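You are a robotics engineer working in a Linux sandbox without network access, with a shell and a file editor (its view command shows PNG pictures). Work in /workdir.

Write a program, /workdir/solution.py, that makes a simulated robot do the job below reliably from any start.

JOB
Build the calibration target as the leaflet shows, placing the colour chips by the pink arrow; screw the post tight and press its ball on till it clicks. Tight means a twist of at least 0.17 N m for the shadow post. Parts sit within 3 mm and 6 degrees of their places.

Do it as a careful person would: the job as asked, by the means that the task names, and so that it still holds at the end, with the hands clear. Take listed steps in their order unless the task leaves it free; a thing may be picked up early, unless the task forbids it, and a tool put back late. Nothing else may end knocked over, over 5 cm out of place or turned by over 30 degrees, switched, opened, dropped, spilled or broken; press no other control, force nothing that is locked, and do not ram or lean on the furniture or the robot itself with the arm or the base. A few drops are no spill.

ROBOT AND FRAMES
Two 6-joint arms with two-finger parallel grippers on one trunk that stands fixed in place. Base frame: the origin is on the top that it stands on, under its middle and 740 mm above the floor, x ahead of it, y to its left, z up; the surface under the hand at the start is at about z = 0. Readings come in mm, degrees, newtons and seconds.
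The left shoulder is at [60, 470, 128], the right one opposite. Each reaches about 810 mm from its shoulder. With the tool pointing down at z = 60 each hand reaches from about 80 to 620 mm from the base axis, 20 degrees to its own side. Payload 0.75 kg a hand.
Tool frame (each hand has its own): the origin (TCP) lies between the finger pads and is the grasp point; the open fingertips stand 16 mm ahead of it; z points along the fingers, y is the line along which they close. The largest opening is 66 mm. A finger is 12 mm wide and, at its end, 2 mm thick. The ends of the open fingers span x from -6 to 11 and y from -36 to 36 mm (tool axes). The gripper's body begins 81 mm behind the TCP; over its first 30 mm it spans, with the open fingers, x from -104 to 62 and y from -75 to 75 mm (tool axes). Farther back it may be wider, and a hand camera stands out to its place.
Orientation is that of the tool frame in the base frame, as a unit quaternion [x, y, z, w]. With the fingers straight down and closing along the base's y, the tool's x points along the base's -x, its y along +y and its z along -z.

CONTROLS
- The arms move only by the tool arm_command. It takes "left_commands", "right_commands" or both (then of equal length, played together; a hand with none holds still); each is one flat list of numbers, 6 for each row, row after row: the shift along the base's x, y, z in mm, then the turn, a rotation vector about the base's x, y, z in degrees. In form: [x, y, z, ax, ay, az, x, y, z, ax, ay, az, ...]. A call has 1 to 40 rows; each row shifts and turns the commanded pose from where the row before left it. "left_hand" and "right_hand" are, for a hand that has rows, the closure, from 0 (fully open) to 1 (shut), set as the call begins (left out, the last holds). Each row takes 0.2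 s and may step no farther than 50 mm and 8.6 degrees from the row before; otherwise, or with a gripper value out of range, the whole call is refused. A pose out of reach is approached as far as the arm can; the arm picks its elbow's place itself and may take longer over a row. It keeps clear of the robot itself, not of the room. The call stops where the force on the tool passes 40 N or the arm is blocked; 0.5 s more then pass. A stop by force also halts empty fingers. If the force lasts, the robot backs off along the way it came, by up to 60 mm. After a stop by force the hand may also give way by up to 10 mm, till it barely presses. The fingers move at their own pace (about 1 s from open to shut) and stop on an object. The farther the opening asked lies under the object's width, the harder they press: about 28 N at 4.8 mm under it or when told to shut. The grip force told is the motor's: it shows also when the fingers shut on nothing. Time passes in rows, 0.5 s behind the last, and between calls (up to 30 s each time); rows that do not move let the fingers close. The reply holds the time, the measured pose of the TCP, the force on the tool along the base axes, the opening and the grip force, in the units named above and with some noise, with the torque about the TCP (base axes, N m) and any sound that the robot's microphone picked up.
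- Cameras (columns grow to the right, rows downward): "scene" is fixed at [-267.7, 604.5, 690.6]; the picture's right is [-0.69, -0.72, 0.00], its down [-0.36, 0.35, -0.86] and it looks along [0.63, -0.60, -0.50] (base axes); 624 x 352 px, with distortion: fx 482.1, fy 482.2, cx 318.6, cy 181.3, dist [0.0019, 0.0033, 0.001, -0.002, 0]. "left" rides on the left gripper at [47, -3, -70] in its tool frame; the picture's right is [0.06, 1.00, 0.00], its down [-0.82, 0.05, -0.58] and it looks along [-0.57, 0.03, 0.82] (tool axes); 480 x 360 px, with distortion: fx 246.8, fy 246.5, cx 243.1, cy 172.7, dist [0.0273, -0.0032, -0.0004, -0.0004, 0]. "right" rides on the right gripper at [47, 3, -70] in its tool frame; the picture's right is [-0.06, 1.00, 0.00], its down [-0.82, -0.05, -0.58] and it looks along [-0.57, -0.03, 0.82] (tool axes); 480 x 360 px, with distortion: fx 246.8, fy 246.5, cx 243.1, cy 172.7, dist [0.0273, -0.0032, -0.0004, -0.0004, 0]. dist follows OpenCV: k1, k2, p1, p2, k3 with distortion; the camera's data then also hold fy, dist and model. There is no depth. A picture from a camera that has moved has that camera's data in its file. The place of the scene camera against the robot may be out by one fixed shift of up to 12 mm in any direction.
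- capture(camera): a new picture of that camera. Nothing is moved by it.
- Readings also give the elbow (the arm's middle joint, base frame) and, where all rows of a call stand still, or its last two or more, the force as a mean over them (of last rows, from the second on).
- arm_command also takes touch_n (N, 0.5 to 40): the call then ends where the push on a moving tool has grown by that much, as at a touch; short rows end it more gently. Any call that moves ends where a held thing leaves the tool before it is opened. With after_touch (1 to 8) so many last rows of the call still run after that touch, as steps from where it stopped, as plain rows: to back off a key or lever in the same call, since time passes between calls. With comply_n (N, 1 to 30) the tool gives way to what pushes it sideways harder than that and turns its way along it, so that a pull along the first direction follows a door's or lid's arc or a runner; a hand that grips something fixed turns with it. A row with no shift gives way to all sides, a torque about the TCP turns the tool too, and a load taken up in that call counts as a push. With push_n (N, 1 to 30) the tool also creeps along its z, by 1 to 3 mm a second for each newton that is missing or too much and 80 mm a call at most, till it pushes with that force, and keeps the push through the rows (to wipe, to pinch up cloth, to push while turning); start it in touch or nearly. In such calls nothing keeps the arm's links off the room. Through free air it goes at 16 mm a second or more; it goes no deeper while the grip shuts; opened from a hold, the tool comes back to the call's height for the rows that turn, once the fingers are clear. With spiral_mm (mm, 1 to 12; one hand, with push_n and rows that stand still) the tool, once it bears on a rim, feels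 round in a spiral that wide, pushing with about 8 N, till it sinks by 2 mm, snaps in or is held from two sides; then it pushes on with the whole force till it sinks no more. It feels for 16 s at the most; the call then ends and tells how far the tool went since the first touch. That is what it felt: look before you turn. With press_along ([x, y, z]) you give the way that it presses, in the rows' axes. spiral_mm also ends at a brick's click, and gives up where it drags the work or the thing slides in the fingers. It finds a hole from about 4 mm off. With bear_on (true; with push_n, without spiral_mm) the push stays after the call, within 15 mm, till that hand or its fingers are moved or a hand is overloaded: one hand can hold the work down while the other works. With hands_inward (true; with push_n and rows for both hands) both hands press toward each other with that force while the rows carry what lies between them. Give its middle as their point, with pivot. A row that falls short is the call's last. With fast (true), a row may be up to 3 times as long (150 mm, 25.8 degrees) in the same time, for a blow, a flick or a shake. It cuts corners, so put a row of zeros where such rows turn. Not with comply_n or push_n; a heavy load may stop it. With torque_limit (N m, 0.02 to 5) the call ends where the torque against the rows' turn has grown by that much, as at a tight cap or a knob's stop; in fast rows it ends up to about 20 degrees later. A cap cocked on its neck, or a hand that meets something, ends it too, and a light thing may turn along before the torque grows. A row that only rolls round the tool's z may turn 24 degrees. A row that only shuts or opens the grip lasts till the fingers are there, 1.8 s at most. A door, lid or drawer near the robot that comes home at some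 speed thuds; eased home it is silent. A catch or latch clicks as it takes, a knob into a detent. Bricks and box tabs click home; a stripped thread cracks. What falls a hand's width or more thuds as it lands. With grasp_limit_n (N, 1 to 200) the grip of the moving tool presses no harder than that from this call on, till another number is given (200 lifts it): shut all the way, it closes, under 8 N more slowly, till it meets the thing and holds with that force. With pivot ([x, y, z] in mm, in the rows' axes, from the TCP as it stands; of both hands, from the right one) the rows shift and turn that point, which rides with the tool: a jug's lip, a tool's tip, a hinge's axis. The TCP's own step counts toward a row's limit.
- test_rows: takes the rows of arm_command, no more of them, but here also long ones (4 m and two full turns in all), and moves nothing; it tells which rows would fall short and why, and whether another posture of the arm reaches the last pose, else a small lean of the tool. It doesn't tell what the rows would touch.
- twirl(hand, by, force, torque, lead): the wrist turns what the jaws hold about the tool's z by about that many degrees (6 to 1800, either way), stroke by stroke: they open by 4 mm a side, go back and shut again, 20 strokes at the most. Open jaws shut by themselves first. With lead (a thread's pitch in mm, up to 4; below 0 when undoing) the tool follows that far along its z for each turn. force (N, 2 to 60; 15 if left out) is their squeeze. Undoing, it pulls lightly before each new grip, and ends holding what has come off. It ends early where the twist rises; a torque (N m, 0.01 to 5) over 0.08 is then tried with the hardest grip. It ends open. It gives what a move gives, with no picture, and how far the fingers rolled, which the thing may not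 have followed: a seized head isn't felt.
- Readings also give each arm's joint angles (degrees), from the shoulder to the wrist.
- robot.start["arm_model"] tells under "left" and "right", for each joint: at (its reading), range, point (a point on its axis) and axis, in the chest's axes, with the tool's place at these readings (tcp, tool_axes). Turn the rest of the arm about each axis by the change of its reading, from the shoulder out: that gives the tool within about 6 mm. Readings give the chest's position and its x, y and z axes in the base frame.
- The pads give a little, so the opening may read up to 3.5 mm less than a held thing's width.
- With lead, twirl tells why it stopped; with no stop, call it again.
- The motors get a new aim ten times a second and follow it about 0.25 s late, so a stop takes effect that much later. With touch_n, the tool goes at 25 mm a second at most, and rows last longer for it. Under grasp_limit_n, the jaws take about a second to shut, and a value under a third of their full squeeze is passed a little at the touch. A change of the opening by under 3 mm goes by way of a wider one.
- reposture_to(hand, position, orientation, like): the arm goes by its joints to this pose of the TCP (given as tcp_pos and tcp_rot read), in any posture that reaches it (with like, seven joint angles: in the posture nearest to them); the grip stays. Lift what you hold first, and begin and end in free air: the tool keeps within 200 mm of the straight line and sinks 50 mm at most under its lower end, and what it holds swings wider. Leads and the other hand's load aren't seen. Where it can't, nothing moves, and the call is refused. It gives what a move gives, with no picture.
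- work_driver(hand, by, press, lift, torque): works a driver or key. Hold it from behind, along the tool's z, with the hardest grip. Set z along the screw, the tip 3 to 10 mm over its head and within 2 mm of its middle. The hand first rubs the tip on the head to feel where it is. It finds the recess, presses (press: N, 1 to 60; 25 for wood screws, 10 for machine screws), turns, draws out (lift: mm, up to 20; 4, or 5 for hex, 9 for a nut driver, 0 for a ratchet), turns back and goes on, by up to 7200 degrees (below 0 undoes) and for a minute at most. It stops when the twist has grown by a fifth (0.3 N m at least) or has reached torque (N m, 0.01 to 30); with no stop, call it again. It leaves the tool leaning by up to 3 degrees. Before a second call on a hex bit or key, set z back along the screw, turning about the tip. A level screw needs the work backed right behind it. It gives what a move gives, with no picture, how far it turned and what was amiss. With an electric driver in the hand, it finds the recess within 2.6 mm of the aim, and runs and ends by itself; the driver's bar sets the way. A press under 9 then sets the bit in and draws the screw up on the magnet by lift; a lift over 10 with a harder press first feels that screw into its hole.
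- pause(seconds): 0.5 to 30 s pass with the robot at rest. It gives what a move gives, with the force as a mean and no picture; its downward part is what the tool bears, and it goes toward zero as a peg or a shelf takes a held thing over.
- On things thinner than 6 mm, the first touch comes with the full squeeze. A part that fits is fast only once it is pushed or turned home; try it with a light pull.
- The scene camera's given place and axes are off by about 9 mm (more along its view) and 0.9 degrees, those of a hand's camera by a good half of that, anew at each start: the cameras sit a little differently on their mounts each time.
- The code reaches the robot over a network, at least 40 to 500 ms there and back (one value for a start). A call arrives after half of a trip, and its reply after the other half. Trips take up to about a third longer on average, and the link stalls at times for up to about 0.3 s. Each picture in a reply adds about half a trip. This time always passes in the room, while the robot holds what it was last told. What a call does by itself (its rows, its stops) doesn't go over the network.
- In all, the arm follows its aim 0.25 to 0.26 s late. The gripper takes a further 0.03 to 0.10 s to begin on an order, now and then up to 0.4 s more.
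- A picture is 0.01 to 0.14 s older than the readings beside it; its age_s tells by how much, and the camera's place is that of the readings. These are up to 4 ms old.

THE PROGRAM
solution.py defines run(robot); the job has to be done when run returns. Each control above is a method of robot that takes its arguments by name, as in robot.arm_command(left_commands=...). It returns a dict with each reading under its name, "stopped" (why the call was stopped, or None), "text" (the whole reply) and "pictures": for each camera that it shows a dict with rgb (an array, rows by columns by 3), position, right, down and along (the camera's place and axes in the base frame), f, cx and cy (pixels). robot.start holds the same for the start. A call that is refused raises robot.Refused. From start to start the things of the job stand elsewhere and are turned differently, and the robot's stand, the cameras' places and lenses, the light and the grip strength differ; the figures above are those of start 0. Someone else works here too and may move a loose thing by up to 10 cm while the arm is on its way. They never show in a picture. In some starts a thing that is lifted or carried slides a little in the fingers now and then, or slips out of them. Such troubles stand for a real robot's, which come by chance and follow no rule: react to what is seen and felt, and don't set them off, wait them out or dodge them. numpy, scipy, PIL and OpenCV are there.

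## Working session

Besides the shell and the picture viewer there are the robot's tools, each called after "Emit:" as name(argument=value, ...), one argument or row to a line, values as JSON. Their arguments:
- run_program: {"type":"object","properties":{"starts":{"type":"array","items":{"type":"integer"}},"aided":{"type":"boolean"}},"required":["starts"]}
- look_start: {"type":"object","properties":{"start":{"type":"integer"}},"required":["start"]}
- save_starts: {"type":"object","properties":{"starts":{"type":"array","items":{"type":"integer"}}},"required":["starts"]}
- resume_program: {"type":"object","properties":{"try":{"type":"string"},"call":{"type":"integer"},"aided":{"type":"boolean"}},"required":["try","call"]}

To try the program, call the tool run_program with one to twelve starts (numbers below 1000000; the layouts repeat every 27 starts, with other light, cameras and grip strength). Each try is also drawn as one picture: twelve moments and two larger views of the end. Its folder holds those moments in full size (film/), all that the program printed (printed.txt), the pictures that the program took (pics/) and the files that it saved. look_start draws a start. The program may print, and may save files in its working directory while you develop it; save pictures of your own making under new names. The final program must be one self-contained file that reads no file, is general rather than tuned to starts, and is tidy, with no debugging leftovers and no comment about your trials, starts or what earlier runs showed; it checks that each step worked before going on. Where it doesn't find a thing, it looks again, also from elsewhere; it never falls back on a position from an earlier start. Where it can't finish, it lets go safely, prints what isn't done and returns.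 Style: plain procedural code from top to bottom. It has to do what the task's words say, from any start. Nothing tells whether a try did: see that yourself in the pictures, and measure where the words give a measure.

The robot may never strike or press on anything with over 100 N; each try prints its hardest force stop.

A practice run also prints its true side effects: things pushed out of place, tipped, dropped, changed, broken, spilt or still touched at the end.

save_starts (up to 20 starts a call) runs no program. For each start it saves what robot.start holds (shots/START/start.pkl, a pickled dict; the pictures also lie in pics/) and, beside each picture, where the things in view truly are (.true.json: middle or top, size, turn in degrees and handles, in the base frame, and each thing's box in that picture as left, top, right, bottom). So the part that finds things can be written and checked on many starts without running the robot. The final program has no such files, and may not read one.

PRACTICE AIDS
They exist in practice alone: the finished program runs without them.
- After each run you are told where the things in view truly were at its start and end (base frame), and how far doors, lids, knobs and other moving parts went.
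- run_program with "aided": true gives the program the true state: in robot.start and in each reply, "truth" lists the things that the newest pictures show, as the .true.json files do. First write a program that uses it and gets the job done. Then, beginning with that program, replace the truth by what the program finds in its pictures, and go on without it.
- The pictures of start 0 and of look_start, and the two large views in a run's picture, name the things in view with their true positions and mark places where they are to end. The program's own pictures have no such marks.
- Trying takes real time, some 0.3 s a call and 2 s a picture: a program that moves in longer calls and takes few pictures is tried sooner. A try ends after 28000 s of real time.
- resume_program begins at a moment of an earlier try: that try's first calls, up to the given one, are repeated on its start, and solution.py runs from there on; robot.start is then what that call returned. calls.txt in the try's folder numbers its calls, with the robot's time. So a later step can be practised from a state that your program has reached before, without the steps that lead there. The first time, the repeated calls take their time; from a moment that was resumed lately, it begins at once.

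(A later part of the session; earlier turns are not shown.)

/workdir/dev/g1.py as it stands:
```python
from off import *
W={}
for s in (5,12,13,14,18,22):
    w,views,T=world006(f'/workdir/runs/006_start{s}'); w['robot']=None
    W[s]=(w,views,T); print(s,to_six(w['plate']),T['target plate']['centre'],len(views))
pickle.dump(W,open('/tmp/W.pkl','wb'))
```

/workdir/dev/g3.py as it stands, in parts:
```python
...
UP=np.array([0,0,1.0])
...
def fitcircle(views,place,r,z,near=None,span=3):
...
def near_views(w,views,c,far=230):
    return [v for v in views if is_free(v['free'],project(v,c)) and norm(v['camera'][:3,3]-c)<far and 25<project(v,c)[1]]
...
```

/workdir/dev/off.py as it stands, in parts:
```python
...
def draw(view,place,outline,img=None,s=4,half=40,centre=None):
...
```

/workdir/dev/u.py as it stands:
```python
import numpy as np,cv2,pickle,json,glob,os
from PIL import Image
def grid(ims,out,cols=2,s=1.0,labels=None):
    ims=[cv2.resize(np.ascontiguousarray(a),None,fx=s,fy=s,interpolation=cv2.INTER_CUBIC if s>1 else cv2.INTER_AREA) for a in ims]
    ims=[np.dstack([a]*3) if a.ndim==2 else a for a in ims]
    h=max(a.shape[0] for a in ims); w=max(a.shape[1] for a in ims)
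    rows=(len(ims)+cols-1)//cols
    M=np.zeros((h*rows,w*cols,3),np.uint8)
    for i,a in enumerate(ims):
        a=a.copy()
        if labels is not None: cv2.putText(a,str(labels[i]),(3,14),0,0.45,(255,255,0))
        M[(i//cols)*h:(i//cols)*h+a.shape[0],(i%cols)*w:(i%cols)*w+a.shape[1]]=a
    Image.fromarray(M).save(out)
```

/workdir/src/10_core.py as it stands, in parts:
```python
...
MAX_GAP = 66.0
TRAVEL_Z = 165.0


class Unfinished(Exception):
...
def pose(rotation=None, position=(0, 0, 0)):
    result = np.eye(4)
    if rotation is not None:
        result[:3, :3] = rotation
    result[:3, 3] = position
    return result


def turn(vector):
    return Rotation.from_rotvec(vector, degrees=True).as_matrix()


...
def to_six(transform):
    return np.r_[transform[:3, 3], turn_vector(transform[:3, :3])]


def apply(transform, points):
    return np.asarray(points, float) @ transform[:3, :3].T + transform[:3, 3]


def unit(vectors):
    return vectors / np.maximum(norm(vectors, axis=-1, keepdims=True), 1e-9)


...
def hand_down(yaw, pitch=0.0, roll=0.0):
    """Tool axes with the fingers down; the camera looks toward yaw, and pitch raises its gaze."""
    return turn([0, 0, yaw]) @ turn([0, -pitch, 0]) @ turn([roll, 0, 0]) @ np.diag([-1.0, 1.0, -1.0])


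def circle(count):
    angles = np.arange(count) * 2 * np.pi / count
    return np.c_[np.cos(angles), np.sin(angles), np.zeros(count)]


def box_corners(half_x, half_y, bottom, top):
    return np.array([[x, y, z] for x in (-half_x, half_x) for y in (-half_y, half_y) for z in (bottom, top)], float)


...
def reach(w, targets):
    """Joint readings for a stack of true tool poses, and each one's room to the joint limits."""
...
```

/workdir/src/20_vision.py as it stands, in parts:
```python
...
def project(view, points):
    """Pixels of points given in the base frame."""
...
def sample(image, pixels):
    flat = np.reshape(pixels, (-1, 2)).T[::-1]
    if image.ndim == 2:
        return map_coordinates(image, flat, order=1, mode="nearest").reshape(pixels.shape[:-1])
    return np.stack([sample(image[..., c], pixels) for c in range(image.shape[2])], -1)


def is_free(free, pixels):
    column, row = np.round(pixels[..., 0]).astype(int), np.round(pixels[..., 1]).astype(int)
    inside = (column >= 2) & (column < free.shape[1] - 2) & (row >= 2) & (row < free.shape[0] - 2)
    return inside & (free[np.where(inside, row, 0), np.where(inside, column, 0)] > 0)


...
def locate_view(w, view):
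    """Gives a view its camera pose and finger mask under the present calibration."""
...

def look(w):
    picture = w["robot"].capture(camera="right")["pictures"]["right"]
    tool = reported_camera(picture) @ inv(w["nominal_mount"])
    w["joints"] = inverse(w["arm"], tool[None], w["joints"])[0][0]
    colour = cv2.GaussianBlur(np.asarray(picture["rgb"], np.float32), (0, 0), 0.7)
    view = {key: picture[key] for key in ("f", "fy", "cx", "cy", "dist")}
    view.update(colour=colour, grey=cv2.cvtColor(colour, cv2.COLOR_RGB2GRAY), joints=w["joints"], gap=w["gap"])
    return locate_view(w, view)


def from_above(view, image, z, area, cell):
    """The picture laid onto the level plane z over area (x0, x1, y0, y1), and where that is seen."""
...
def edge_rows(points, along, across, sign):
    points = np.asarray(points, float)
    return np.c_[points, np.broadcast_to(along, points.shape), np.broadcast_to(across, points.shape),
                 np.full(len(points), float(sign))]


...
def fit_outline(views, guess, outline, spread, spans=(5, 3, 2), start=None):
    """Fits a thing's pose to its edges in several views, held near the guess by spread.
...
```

```bash
cd /workdir/dev && cat > g4.py <<'EOF'
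from off import *
W=pickle.load(open('/tmp/W.pkl','rb'))
ims=[]
for s,(w,views,T) in W.items():
    tot=0;wt=0;mos=0;mw=0
    for v in views[:6]:
        flat,seen,pts=from_above(v,v['colour'],16,(40,560,-600,170),2.5)
        u8=np.clip(flat,0,255).astype(np.uint8)
        bg=cv2.medianBlur(u8,31).astype(np.float32)
        d=norm(np.log(flat+10)-np.log(bg+10),axis=2)/np.sqrt(3)
        eye=v['camera'][:3,3]; dist=norm(pts-eye,axis=2); k=seen*((eye[2]-16)/dist)**3/dist**2*1e5
        tot=tot+np.minimum(d,0.5)*k; wt=wt+k
        mos=mos+flat*(k**4)[...,None]; mw=mw+k**4
    m=tot/np.maximum(wt,1e-3)
    b=cv2.GaussianBlur(m,(0,0),3.5)
    im=np.dstack([np.clip(b*900,0,255)]*3).astype(np.uint8)
    ims+= [np.clip(mos/np.maximum(mw,1e-12)[...,None],0,255).astype(np.uint8),im]
grid(ims,'a.png',4,1.5)
EOF
python3 g4.py
```

```text
(no output)
```

View /workdir/dev/a.png

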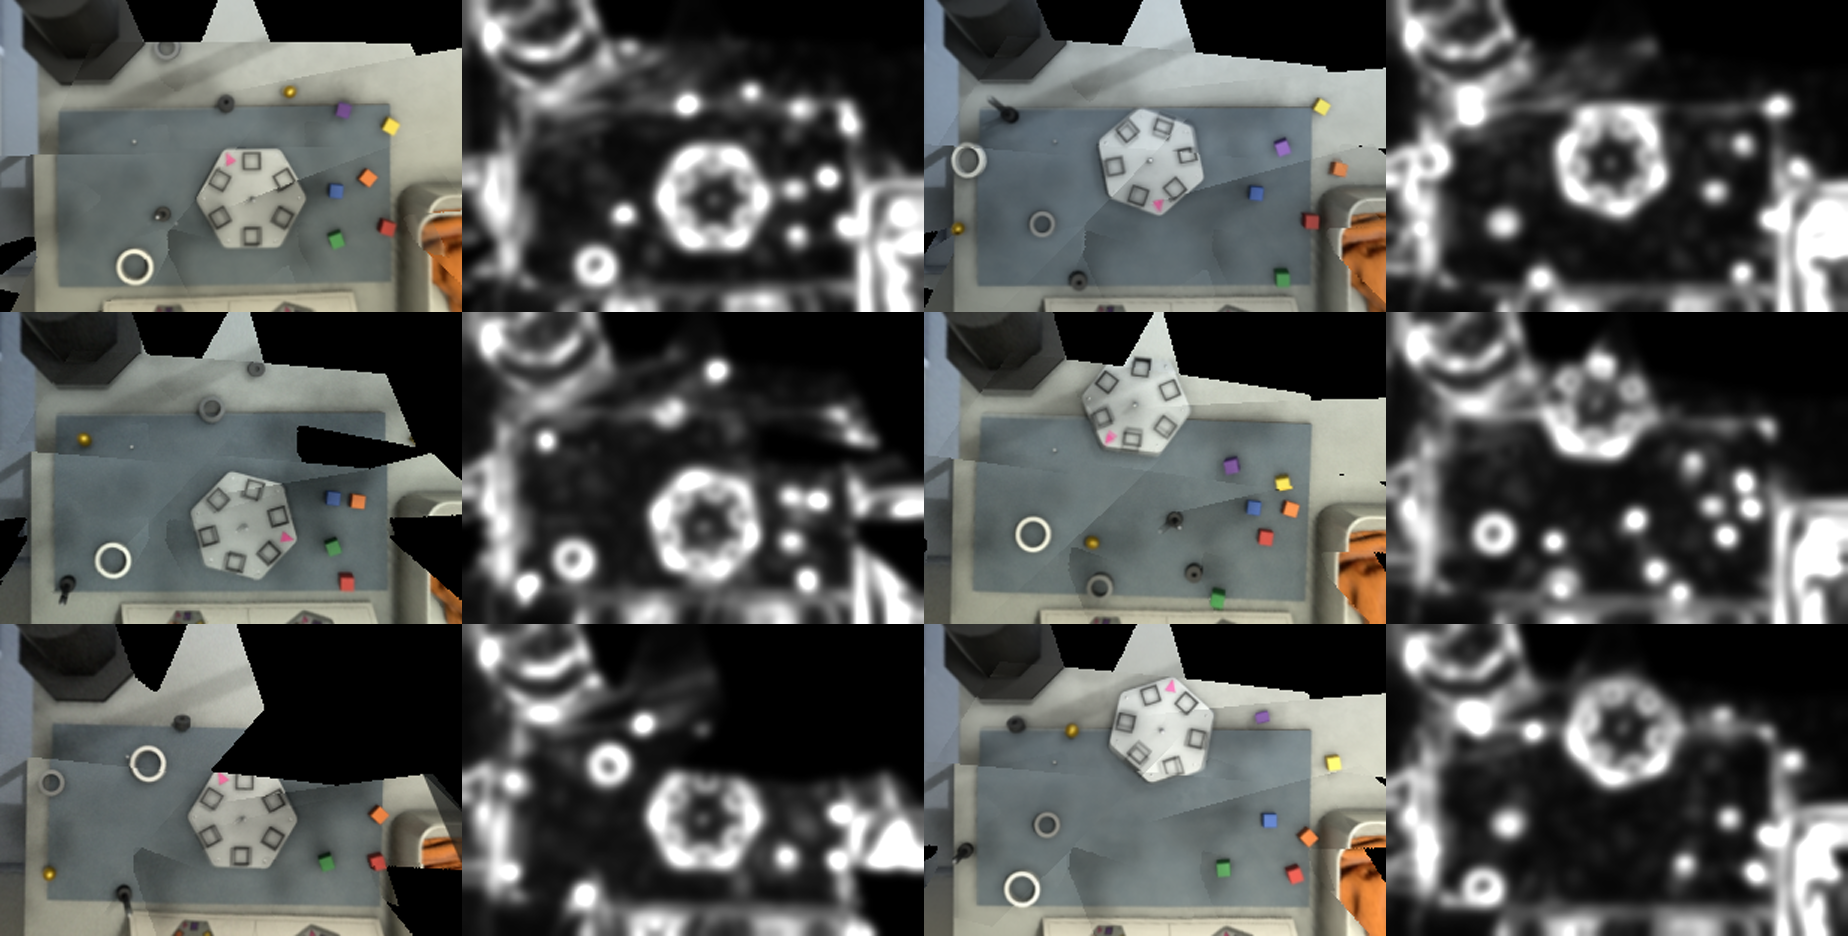

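```bash
cd /workdir/dev && cat > g5.py <<'EOF'
from off import *
W=pickle.load(open('/tmp/W.pkl','rb'))
w,views,T=W[13]; w=dict(w,offsets=np.zeros(6),level=np.eye(4),mount=w['nominal_mount'])
x,y=np.meshgrid(np.arange(70,540,15),np.arange(-590,170,15),indexing='ij'); P=np.stack([x,y,0*x+15],-1).reshape(-1,3).astype(float)
keep=(norm(P[:,:2]-[60,-470],axis=1)>110)&~((P[:,0]>350)&(P[:,1]>70))&(norm(P[:,:2],axis=1)>110)
v0=locate_view(w,dict(views[0])); free=cv2.erode(v0['free'],np.ones((41,41),np.uint8),borderValue=0)
C=[(px,py,pz,yaw,pitch) for px in range(150,460,50) for py in range(-520,60,60) for pz in (200,240) for yaw in range(-180,180,30) for pitch in (-25,-12,0)]
Ts=np.array([pose(hand_down(c[3],c[4]),c[:3]) for c in C]); q,room=reach(w,Ts)
ok=(room>10)&(np.abs(q[:,5])<140)&(np.abs(q[:,3])<35)&(q[:,2]<135)
C=[c for c,k in zip(C,ok) if k]; Ts=Ts[ok]; q=q[ok]; print(len(C))
def quality(t):
    v=dict(v0,camera=t@w['mount']); eye=v['camera'][:3,3]; d=norm(P-eye,axis=1)
    return is_free(free,project(v,P))*(300/d)*((eye[2]-15)/d)**1.5
Q=np.array([quality(t) for t in Ts])[:,keep]
def value(sel,extra):
    S=np.sort(Q[sel],0)[-2:] if len(sel)>1 else np.vstack([Q[sel],np.zeros((2-len(sel),Q.shape[1]))])
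    S=np.sort(S,0); a=np.maximum(S[1],extra); b=np.maximum(S[0],np.minimum(S[1],extra))
    return (np.sqrt(np.minimum(a,0.9))+0.6*np.sqrt(np.minimum(b,0.7))).mean(1)
for n in (7,8):
    sel=[]
    for k in range(n): sel.append(int(value(sel,Q).argmax()))
    for it in range(4):
        for k in range(n): sel[k]=int(value(sel[:k]+sel[k+1:],Q).argmax())
    S=np.sort(Q[sel],0); print(n,np.percentile(S[-1],[0,1,5,50]),np.percentile(S[-2],[0,1,5,50]))
    for i in sorted(sel,key=lambda i:q[i,5]): print('  ',C[i],q[i])
EOF
python3 g5.py
```

```text
3389
7 [0.   0.   0.4  0.86] [0.  0.  0.  0.6]
   (250, 20, 240, -150, -25) [  75.37   21.33   61.95  -17.86   79.09 -133.99]
   (400, -220, 240, -180, -25) [  44.35   -0.43   91.87  -18.23   71.02 -132.38]
   (450, -460, 240, 90, -25) [ 13.58   8.06  81.13 -24.46  96.45 -78.02]
   (350, -100, 240, 120, -12) [ 56.44  28.55  47.53 -11.39 109.   -66.83]
   (200, -400, 240, 0, -12) [ 21.05 -31.28 117.47   4.46 105.03  21.76]
   (150, -100, 240, 0, -12) [70.42  6.47 80.5  11.43 96.98 71.39]
   (300, -340, 240, -90, -25) [ 10.69 -21.73 113.23  24.73  84.13  99.05]
8 [0.   0.25 0.56 0.89] [0.   0.   0.24 0.62]
   (450, -160, 240, -180, -12) [  41.64   22.74   56.97   -7.97   91.22 -139.19]
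   (300, -520, 240, 90, -12) [ -2.07 -22.54 111.13 -12.03  90.94 -92.34]
   (450, -460, 240, 90, -25) [ 13.58   8.06  81.13 -24.46  96.45 -78.02]
   (350, -100, 240, 120, -12) [ 56.44  28.55  47.53 -11.39 109.   -66.83]
   (300, -40, 200, 120, -12) [ 64.8   34.69  44.85 -10.33 107.14 -57.7 ]
   (250, -400, 240, 0, -25) [ 14.28 -14.35 106.74   6.47 111.85  15.37]
   (200, -280, 240, 30, -25) [ 47.45  -8.36 100.77   7.85 111.44  18.75]
   (150, -40, 240, 0, -12) [ 72.98  18.68  63.25  11.75 101.41  74.95]
```

```bash
cd /workdir && python3 -c "
import sys; sys.path.insert(0,'dev')
from u import *
fs=['runs/006_start14/film/'+f for f in sorted(os.listdir('runs/006_start14/film'))]
ims=[np.array(Image.open(f).convert('RGB')) for f in (fs[0],fs[6])]+[np.array(Image.open(f'shots/{s}/pics/000_scene.png').convert('RGB')) for s in (8,13)]
print([i.shape for i in ims]); grid(ims,'dev/a.png',2,1.2)
"
```

```text
[(400, 640, 3), (400, 640, 3), (352, 624, 3), (352, 624, 3)]
```

View /workdir/dev/a.png

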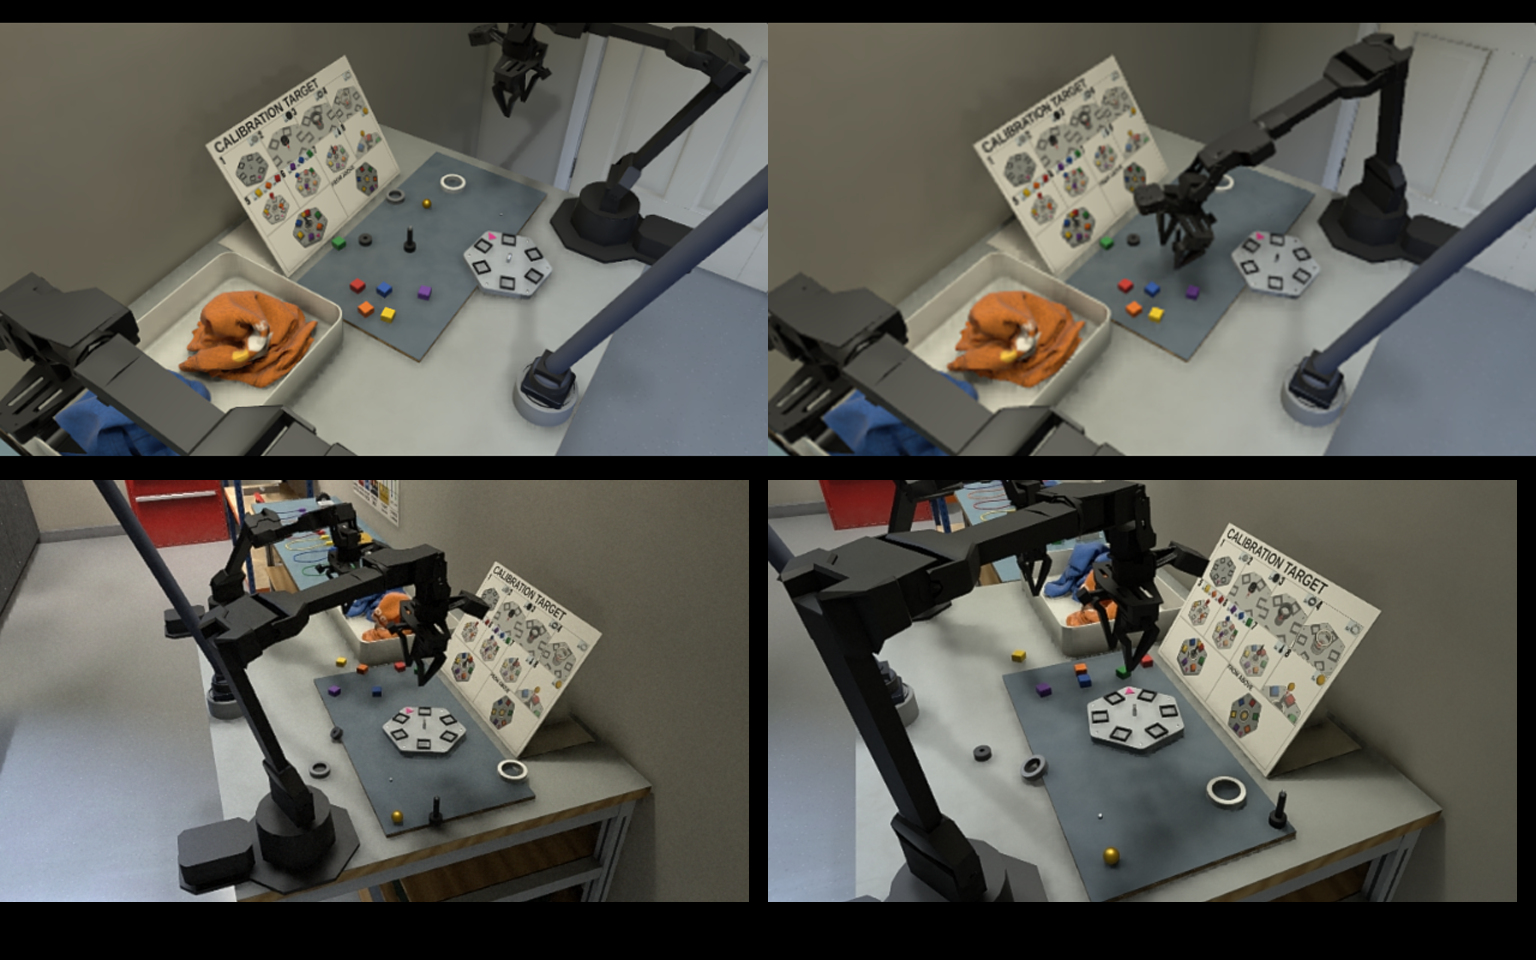

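```bash
cd /workdir/dev && cat > g6.py <<'EOF'
from off import *
W=pickle.load(open('/tmp/W.pkl','rb'))
def myframe(w,T,c):
    return np.array(c,float)+np.r_[w['plate'][:2,3]-T['target plate']['centre'][:2],0]
for s,(w,views,T) in W.items():
    g=[]
    for v in views[6:14]:
        px=project(v,apply(w['plate'],circle(12)*30)); ok=is_free(v['free'],px)
        g+=list(sample(v['colour'],px)[ok])
    g=np.median(g,0); print(s,'grey',g,end=' | ')
    for name in [c+' colour chip' for c in 'red orange yellow green blue purple'.split()]+['post ball']:
        c=myframe(w,T,T[name]['centre'])
        vs=[v for v in views[14:] if is_free(v['free'],project(v,c)) and norm(v['camera'][:3,3]-c)<230 and 25<project(v,c)[1]]
        H=[]
        for v in vs:
            hsv=cv2.cvtColor((v['colour']/g*0.5).astype(np.float32),cv2.COLOR_RGB2HSV); p=project(v,c).astype(int)
            h=hsv[max(p[1]-22,0):p[1]+22,max(p[0]-22,0):p[0]+22].reshape(-1,3); H+=list(h[(h[:,1]>0.42)&(h[:,2]>0.08)])
        H=np.array(H)
        if len(H): 
            hh=(H[:,0]+20)%360-20
            print(name[:4],np.percentile(hh,[10,50,90]).round(),np.median(H[:,1]).round(2),end=' ')
    px=np.concatenate([sample(v['colour'],project(v,np.array([[300,-330,10.],[420,-330,10]])))[is_free(v['free'],project(v,np.array([[300,-330,10.],[420,-330,10]])))] for v in views])
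    print('board',cv2.cvtColor((np.median(px,0)/g*0.5).astype(np.float32)[None,None],cv2.COLOR_RGB2HSV))
EOF
python3 g6.py
```

```text
5 grey [185.94 187.11 173.25] | red  [0. 4. 7.] 0.64 oran [17. 22. 25.] 0.7 yell [46. 48. 53.] 0.64 gree [114. 123. 131.] 0.47 blue [222. 223. 224.] 0.59 purp [268. 270. 272.] 0.45 post [42. 44. 46.] 0.8 board [[[206.78   0.14   0.31]]]
12 grey [176.18 183.24 183.14] | red  [-1.  3.  4.] 0.63 oran [20. 21. 23.] 0.64 yell [44. 46. 53.] 0.61 gree [125. 127. 135.] 0.47 blue [221. 223. 224.] 0.54 purp [256. 271. 273.] 0.49 post [42. 44. 45.] 0.8 board [[[205.18   0.12   0.31]]]
13 grey [168.91 176.42 168.11] | red  [0. 3. 4.] 0.65 oran [14. 21. 23.] 0.69 gree [124. 126. 135.] 0.45 blue [221. 223. 224.] 0.58 purp [265. 271. 273.] 0.51 post [43. 44. 46.] 0.81 board [[[212.09   0.14   0.32]]]
14 grey [202.23 208.66 203.45] | red  [2. 4. 5.] 0.64 oran [17. 22. 25.] 0.7 yell [45. 46. 57.] 0.69 gree [119. 121. 128.] 0.45 blue [221. 222. 223.] 0.54 purp [273. 277. 278.] 0.46 post [42. 44. 46.] 0.83 board [[[43.55  0.63  0.21]]]
18 grey [176.12 176.88 165.62] | red  [1. 3. 5.] 0.65 oran [16. 21. 22.] 0.71 gree [114. 121. 128.] 0.46 blue [222. 224. 226.] 0.49 post [42. 44. 45.] 0.83 board [[[208.07   0.13   0.33]]]
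22 grey [208.88 212.95 208.87] | red  [2. 4. 4.] 0.65 oran [18. 22. 24.] 0.69 yell [43. 45. 58.] 0.6 gree [121. 125. 129.] 0.5 blue [220. 222. 223.] 0.55 purp [272. 273. 275.] 0.43 post [43. 44. 47.] 0.79 board [[[197.11   0.09   0.3 ]]]
```

```bash
cd /workdir && cat > src/40_parts.py <<'EOF'


# ---------------------------------------------------------------- the parts and their shapes
#
# A part's frame has its origin at the part's middle and its z up as the part is fitted.

RINGS = {"black ring": (13.9, 4.3), "grey ring": (21.4, 14.35), "white ring": (29.0, 21.8)}
CHIP_POCKETS = {"yellow chip": 4, "orange chip": 0, "red chip": 2, "purple chip": 5, "blue chip": 3, "green chip": 1}
HUES = {"red chip": 2, "orange chip": 22, "yellow chip": 47, "green chip": 124, "blue chip": 223,
        "purple chip": 272, "ball": 44}
ORDER = [*RINGS, *CHIP_POCKETS, "post", "ball"]
CHIP_SECTIONS = [(11.0, -8.5), (11.0, 7.0), (9.5, 8.5)]
POST_SECTIONS = [(12.2, -31.5, -21.5), (6.0, -21.5, 24.0), (3.0, 24.0, 31.5)]
BALL_RADIUS = 11.0
HALF_HEIGHT = {"ring": 6.5, "chip": 8.5, "post": 31.5, "ball": 10.0}


def kind_of(name):
    return name.split()[-1]


def rim_edges(radius, z, count, eye=None):
    """Points of a circle about z; given the eye, only of the half that faces it."""
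    out = circle(count)
    rows = edge_rows(out * radius + UP * z, np.cross(UP, out), out, 0)
    return rows if eye is None else rows[(unit(eye - rows[:, :3]) * out).sum(1) > 0.25]


def flank_edges(radius, bottom, top, count, eye, sign=0):
    bearing, spread = np.arctan2(eye[1], eye[0]), np.arccos(min(radius / norm(eye[:2]), 1))
    rows = []
    for angle in (bearing - spread, bearing + spread):
        out = np.array([np.cos(angle), np.sin(angle), 0])
        rows.append(edge_rows(out * radius + np.outer(np.linspace(bottom, top, count + 2)[1:-1], UP), UP, out, sign))
    return np.vstack(rows)


def ring_outline(eye, outer, inner):
    near = np.copysign(HALF_HEIGHT["ring"], eye[2])
    rows = [rim_edges(outer, near, 32), rim_edges(inner, near, 12 if inner < 10 else 24), rim_edges(outer, -near, 16, eye)]
    if norm(eye[:2]) > 0.5 * abs(eye[2]):
        rows.append(flank_edges(outer, -near, near, 2, eye))
    return np.vstack(rows)


def post_outline(eye):
    (knob, foot, shoulder), (shaft, _, neck), (peg, _, top) = POST_SECTIONS
    rows = np.vstack([rim_edges(knob, shoulder, 24), rim_edges(knob, foot, 20, eye)])
    toward = unit(eye - rows[:, :3])
    nearest = np.clip(-(rows[:, :2] * toward[:, :2]).sum(1) / (toward[:, :2] ** 2).sum(1), 0, 50)
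    rows = rows[norm(rows[:, :2] + nearest[:, None] * toward[:, :2], axis=1) > shaft + 1]
    return np.vstack([rows, flank_edges(shaft, shoulder + 4, neck, 12, eye, 1), rim_edges(peg - 0.6, top, 8)])


def ball_outline(eye):
    toward = unit(eye)
    across = unit(np.cross(toward, np.eye(3)[np.abs(toward).argmin()]))
    out = circle(28) @ np.array([across, np.cross(toward, across), toward])
    lean = BALL_RADIUS / norm(eye)
    return edge_rows(BALL_RADIUS * (out * np.sqrt(1 - lean ** 2) + toward * lean), np.cross(toward, out), out, 0)


def chip_edges():
    """Points along a chip's edges, with the edge's direction and the normals of its two faces."""
    normals = [-UP] + [unit(np.array([z1 - z0, 0, half0 - half1]))
                       for (half0, z0), (half1, z1) in zip(CHIP_SECTIONS[:-1], CHIP_SECTIONS[1:])] + [UP]
    rows = [[half, y, z, 0, 1, 0, *below, *above] for (half, z), below, above in zip(CHIP_SECTIONS, normals, normals[1:])
            for y in np.linspace(-7.5, 7.5, 6)]
    rows += [[11, 11, z, 0, 0, 1, 1, 0, 0, 0, 1, 0] for z in np.linspace(-5, 4.5, 4)]
    return np.vstack([np.reshape(rows, (-1, 4, 3)) @ turn([0, 0, 90 * side]).T for side in range(4)])


CHIP_EDGES = chip_edges()


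def chip_outline(eye):
    facing = np.einsum("ij,ikj->ik", eye - CHIP_EDGES[:, 0], CHIP_EDGES[:, 2:]) > 0
    edges = CHIP_EDGES[facing[:, 0] != facing[:, 1]]
    return edge_rows(edges[:, 0], edges[:, 1], edges[:, 2] + edges[:, 3], 0)


def outline_of(name):
    if name in RINGS:
        return lambda eye: ring_outline(eye, *RINGS[name])
    return {"chip": chip_outline, "post": post_outline, "ball": ball_outline}[kind_of(name)]


def hull_of(name):
    """Points that span a part."""
    if name in RINGS:
        sections = [(RINGS[name][0], z) for z in (-6.5, 6.5)]
    elif name == "post":
        sections = [(radius, z) for radius, bottom, top in POST_SECTIONS for z in (bottom, top)]
    elif name == "ball":
        sections = [(np.sqrt(BALL_RADIUS ** 2 - z ** 2), z) for z in (-9, -5, 0, 4, 8, 10.8)]
    else:
        return box_corners(11, 11, -8.5, 8.5)
    return np.vstack([circle(16) * radius + UP * z for radius, z in sections])
EOF
python3 - <<'EOF'
s=open('/workdir/src/10_core.py').read()
s=s.replace("TRAVEL_Z = 165.0\n","TRAVEL_Z = 165.0\nUP = np.array([0.0, 0.0, 1.0])\n")
open('/workdir/src/10_core.py','w').write(s)
s=open('/workdir/src/20_vision.py').read()
s=s.replace('''def look(w):''','''def edge_field(colour):
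    """The edges of a picture as complex numbers: their strength, and twice their direction."""
    logs = np.log(colour + 25)
    field = ((cv2.Sobel(logs, -1, 1, 0) + 1j * cv2.Sobel(logs, -1, 0, 1)) ** 2).mean(2)
    field /= np.abs(field) + 0.04
    return cv2.GaussianBlur(field.real, (0, 0), 0.8) + 1j * cv2.GaussianBlur(field.imag, (0, 0), 0.8)


def look(w):''')
s=s.replace('''    view.update(colour=colour, grey=cv2.cvtColor(colour, cv2.COLOR_RGB2GRAY), joints=w["joints"], gap=w["gap"])''','''    view.update(colour=colour, grey=cv2.cvtColor(colour, cv2.COLOR_RGB2GRAY), edges=edge_field(colour),
                joints=w["joints"], gap=w["gap"])''')
s+='''

def match_outline(views, outline, axes, points):
    """How well the outline, turned by axes, lies on edges at each of some points near each other."""
    total, weight = 0.0, 12.0
    for view in views:
        place = pose(axes, points.mean(0))
        rows = outline(apply(inv(place), view["camera"][:3, 3]))
        along = project(view, apply(place, rows[:, :3] + 0.1 * rows[:, 3:6])) - project(view, apply(place, rows[:, :3]))
        pixels = project(view, points[:, None] + rows[:, :3] @ axes.T)
        free = is_free(view["free"], pixels)
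        at = np.where(free[..., None], np.round(pixels), 0).astype(int)
        total -= (free * view["edges"][at[..., 1], at[..., 0]] * (unit(along) @ [1, -1j]) ** 2).real.sum(1)
        weight += free.sum(1)
    return total / weight


def best_views(views, point, count=3):
    """The views that show the surroundings of a point best."""
    rated = []
    for view in views:
        sight = view["camera"][:3, 3] - point
        shown = is_free(view["free"], project(view, point + 18 * circle(6))).mean()
        if shown > 0.4 and sight @ view["camera"][:3, 2] < 0:
            rated.append((shown * sight[2] / (sight @ sight), view))
    rated.sort(key=lambda entry: -entry[0])
    return [view for rating, view in rated[:count] if rating > 0.4 * rated[0][0]]
'''
open('/workdir/src/20_vision.py','w').write(s)
EOF
cd dev && python3 g1.py >/dev/null && cat > g7.py <<'EOF'
from off import *
from g3 import fitcircle,near_views,rim
W=pickle.load(open('/tmp/W.pkl','rb'))
def local(w,views,T,name,mine,axes_list,heights):
    c=np.array(T[name]['centre'],float)+np.r_[w['plate'][:2,3]-T['target plate']['centre'][:2],0]
    vs=near_views(w,views[14:],c,260)
    if len(vs)<2: return None
    g=np.array([[x,y,z] for x in range(-16,17,2) for y in range(-16,17,2) for z in heights])+c
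    best=max(((lambda s:(s.max(),pose(a,g[s.argmax()])))(match_outline(vs,outline_of(mine),a,g)) for a in axes_list),key=lambda x:x[0])
    return vs,best
if __name__=='__main__':
  ims=[]
  for s,(w,views,T) in W.items():
    vs,(sc,place)=local(w,views,T,'shadow post','post',[np.eye(3)],[-2,0,2])
    place,share,n=fit_outline(vs,place,post_outline,[5,5,3,1,1,1],(4,3,2,2))
    print(s,len(vs),round(sc,2),to_six(place)[:5],round(share,2),'knob',fitcircle(vs,place,12.2,-21.5),'foot',fitcircle(vs,place,12.2,-31.5,1),'neck',fitcircle(vs,place,6,24,1),'top',fitcircle(vs,place,2.4,31.5,span=2))
    ims+=[draw(v,place,post_outline,s=4,half=40) for v in vs[:2]]
  for s,(w,views,T) in W.items():
    for col in ('blue','orange','green','red'):
        if T[col+' colour chip']['tilt']: continue
        r=local(w,views,T,col+' colour chip','red chip',[turn([0,0,a]) for a in range(0,90,10)],[-2,0])
        if r is None: continue
        vs,(sc,place)=r
        place,share,n=fit_outline(vs,place,chip_outline,[5,5,3,10,10,10],(4,3,2,2))
        print(s,col,len(vs),round(sc,2),to_six(place),round(share,2),T[col+' colour chip']['centre'][2])
        if col=='blue': ims+=[draw(v,place,chip_outline,s=4,half=40) for v in vs[:2]]
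  grid(ims,'a.png',6)
EOF
python3 g7.py
```

```text
5 3 0.61 [ 396.35 -328.33   41.      0.78   -0.61] 0.55 knob [ 12.28 -20.27] foot [ 15.57 -24.75] neck [ 5.59 24.18] top [ 2.13 31.45]
12 2 0.62 [ 230.4  -456.28   41.74    0.46    0.76] 0.59 knob [ 12.11 -20.12] foot [ 14.37 -28.05] neck [ 6.28 25.53] top [ 2.05 30.68]
13 2 0.35 [ 491.   -488.01   45.9     0.53    0.27] 0.5 knob [ 12.28 -21.55] foot [ 12.28 -35.03] neck [ 6.71 26.58] top [ 1.96 30.29]
14 6 0.55 [ 384.93 -184.77   42.94    0.93   -0.22] 0.47 knob [ 11.97 -19.61] foot [ 12.12 -32.92] neck [ 4.99 22.72] top [ 2.01 30.18]
18 2 0.52 [ 487.79 -393.26   43.61    0.52   -0.41] 0.46 knob [ 12.16 -20.41] foot [ 13.09 -33.37] neck [ 6.04 23.16] top [ 3.07 30.33]
22 3 0.53 [ 420.17 -535.59   29.38    0.17    0.07] 0.46 knob [ 12.07 -18.86] foot [ 11.56 -33.72] neck [ 5.07 23.15] top [ 2.24 31.24]
5 blue 7 0.7 [356.17 -41.68  17.74   7.42  -0.94  -4.91] 0.64 19.0
5 orange 9 0.84 [334.32   9.94  17.83   1.76  -0.08  51.45] 0.62 19.0
5 green 6 0.68 [436.33 -40.76  18.01   0.09   4.34  21.49] 0.64 19.0
5 red 7 0.8 [415.95  41.82  17.94  -1.95   0.09  72.07] 0.8 19.0
12 blue 3 0.65 [359.97 -47.79  16.16   3.22  -2.77  -5.95] 0.76 19.0
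12 orange 3 0.78 [321.86  94.26   7.43  -1.29   0.91  75.89] 0.86 9.0
12 green 2 0.72 [500.61  -4.1   16.52  -1.48   0.19  -0.51] 0.81 19.0
12 red 6 0.79 [405.8   42.07  17.35   0.28   1.46  -1.18] 0.71 19.0
13 blue 10 0.67 [348.2  -46.88  17.94   4.49  -3.79  83.97] 0.59 19.0
13 orange 10 0.81 [353.29  -6.5   17.19   2.19  -2.78  81.53] 0.63 19.0
13 green 10 0.71 [428.   -47.09  18.25   3.99  -3.86  21.42] 0.71 19.0
13 red 8 0.82 [486.03 -24.83  18.03   1.24  -4.97  -2.64] 0.73 19.0
14 blue 11 0.19 [364.24 -52.37  18.53  -0.65  -1.07  81.28] 0.2 19.0
14 orange 8 0.81 [366.21   7.13  18.42   2.61  -3.37  73.53] 0.72 19.0
14 green 5 0.68 [ 514.64 -112.13   18.14   -2.66    0.15   77.47] 0.65 19.0
14 red 8 0.84 [413.25 -33.25  18.14   1.74  -4.3   80.71] 0.7 19.0
18 blue 4 0.66 [246.35 -51.59  20.74 -12.88  -1.93  67.43] 0.69 19.0
18 orange 8 0.78 [356.04  27.16  18.73  -5.88  -1.09  46.77] 0.61 19.0
18 green 3 0.6 [434.65 -56.96  17.49   0.13   3.15  19.35] 0.78 19.0
18 red 8 0.81 [434.49  26.35  17.41   0.08   2.    15.62] 0.79 19.0
22 blue 6 0.66 [364.91 -26.33  15.62  -0.37  -1.24  -1.  ] 0.62 19.0
22 orange 8 0.79 [392.52  36.63  16.85   4.15   0.63  44.34] 0.72 19.0
22 green 3 0.19 [ 444.35 -101.93   15.31    2.22   -4.29    4.57] 0.32 19.0
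22 red 8 0.82 [454.18  14.58  16.88   3.89   0.31  20.19] 0.76 19.0
```

View /workdir/dev/a.png

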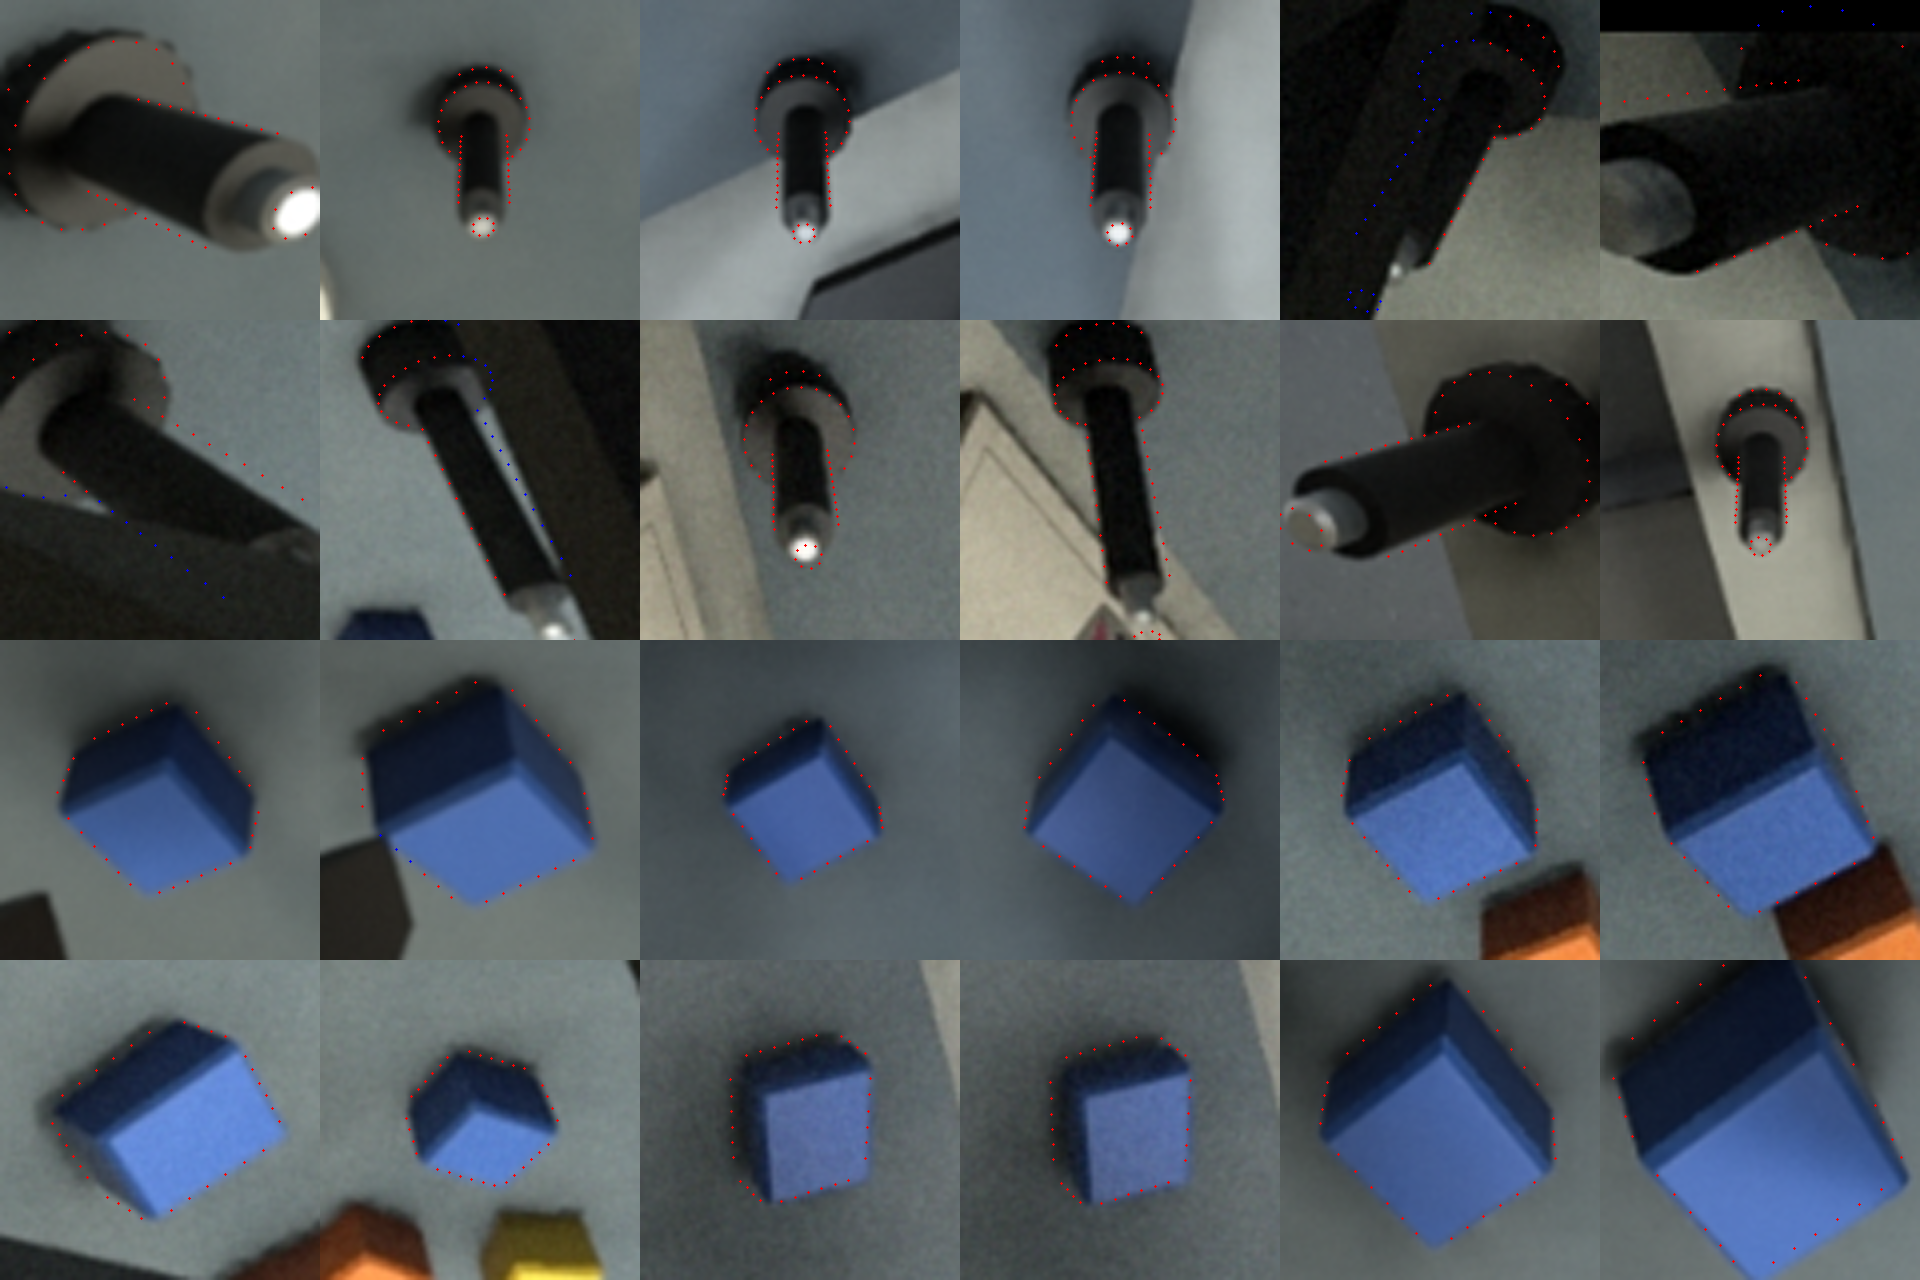

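```bash
cd /workdir && python3 - <<'EOF'
s=open('/workdir/src/40_parts.py').read()
s=s.replace("POST_SECTIONS = [(12.2, -31.5, -21.5), (6.0, -21.5, 24.0), (3.0, 24.0, 31.5)]","POST_SECTIONS = [(12.1, -31.5, -19.5), (5.0, -19.5, 24.5), (2.8, 24.5, 31.5)]")
s+='''

def tinted(view, name):
    """For a coloured part, the view with just that colour left, so that shadows make no edges."""
    if name not in HUES:
        return view
    pure = cv2.cvtColor(np.float32([[[HUES[name], 1, 1]]]), cv2.COLOR_HSV2RGB)[0, 0]
    tint = view["colour"] / view["white"] @ unit(pure - pure.mean())
    colour = np.float32(255 * np.exp(-np.sqrt(np.maximum(tint, 0) + 0.02) * 3))[..., None].repeat(3, 2)
    return dict(view, colour=colour, edges=edge_field(colour))
'''
open('/workdir/src/40_parts.py','w').write(s)
EOF
cd dev && cat > g8.py <<'EOF'
from off import *
import off
from g7 import local,W
def white(w,views):
    g=[]
    for v in views[6:14]:
        px=project(v,apply(w['plate'],circle(12)*30)); g+=list(sample(v['colour'],px)[is_free(v['free'],px)])
    return np.median(g,0)
def lin(view,name):
    pure = cv2.cvtColor(np.float32([[[HUES[name], 1, 1]]]), cv2.COLOR_HSV2RGB)[0, 0]
    tint = view["colour"] / view["white"] @ unit(pure - pure.mean())
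    return dict(view,colour=np.float32(60-150*tint)[...,None].repeat(3,2)*1.0,lin=1)
D=[]
for s,(w,views,T) in W.items():
    g=white(w,views)
    for v in views: v['white']=g
    for col in ('blue','orange','green','red','yellow','purple'):
        if T[col+' colour chip']['tilt']: continue
        r=local(w,views,T,col+' colour chip','red chip',[turn([0,0,a]) for a in range(0,90,10)],[-2,0])
        if r is None or r[1][0]<0.5: continue
        vs,(sc,place)=r
        vs=best_views(vs,place[:3,3],4)
        D.append((s,col,vs,place))
pickle.dump(D,open('/tmp/D.pkl','wb'))
ims=[]
for s,col,vs,place in D[::3][:8]:
    v=vs[0]; t=tinted(v,col+' chip'); l=lin(v,col+' chip')
    ims+=[draw(v,place,chip_outline,img=im,s=4,half=40) for im in (v['rgb'],np.clip(t['colour'],0,255).astype(np.uint8),np.clip(l['colour']*2+100,0,255).astype(np.uint8))]
grid(ims,'a.png',6)
EOF
python3 g8.py
```

```text
(no output)
```

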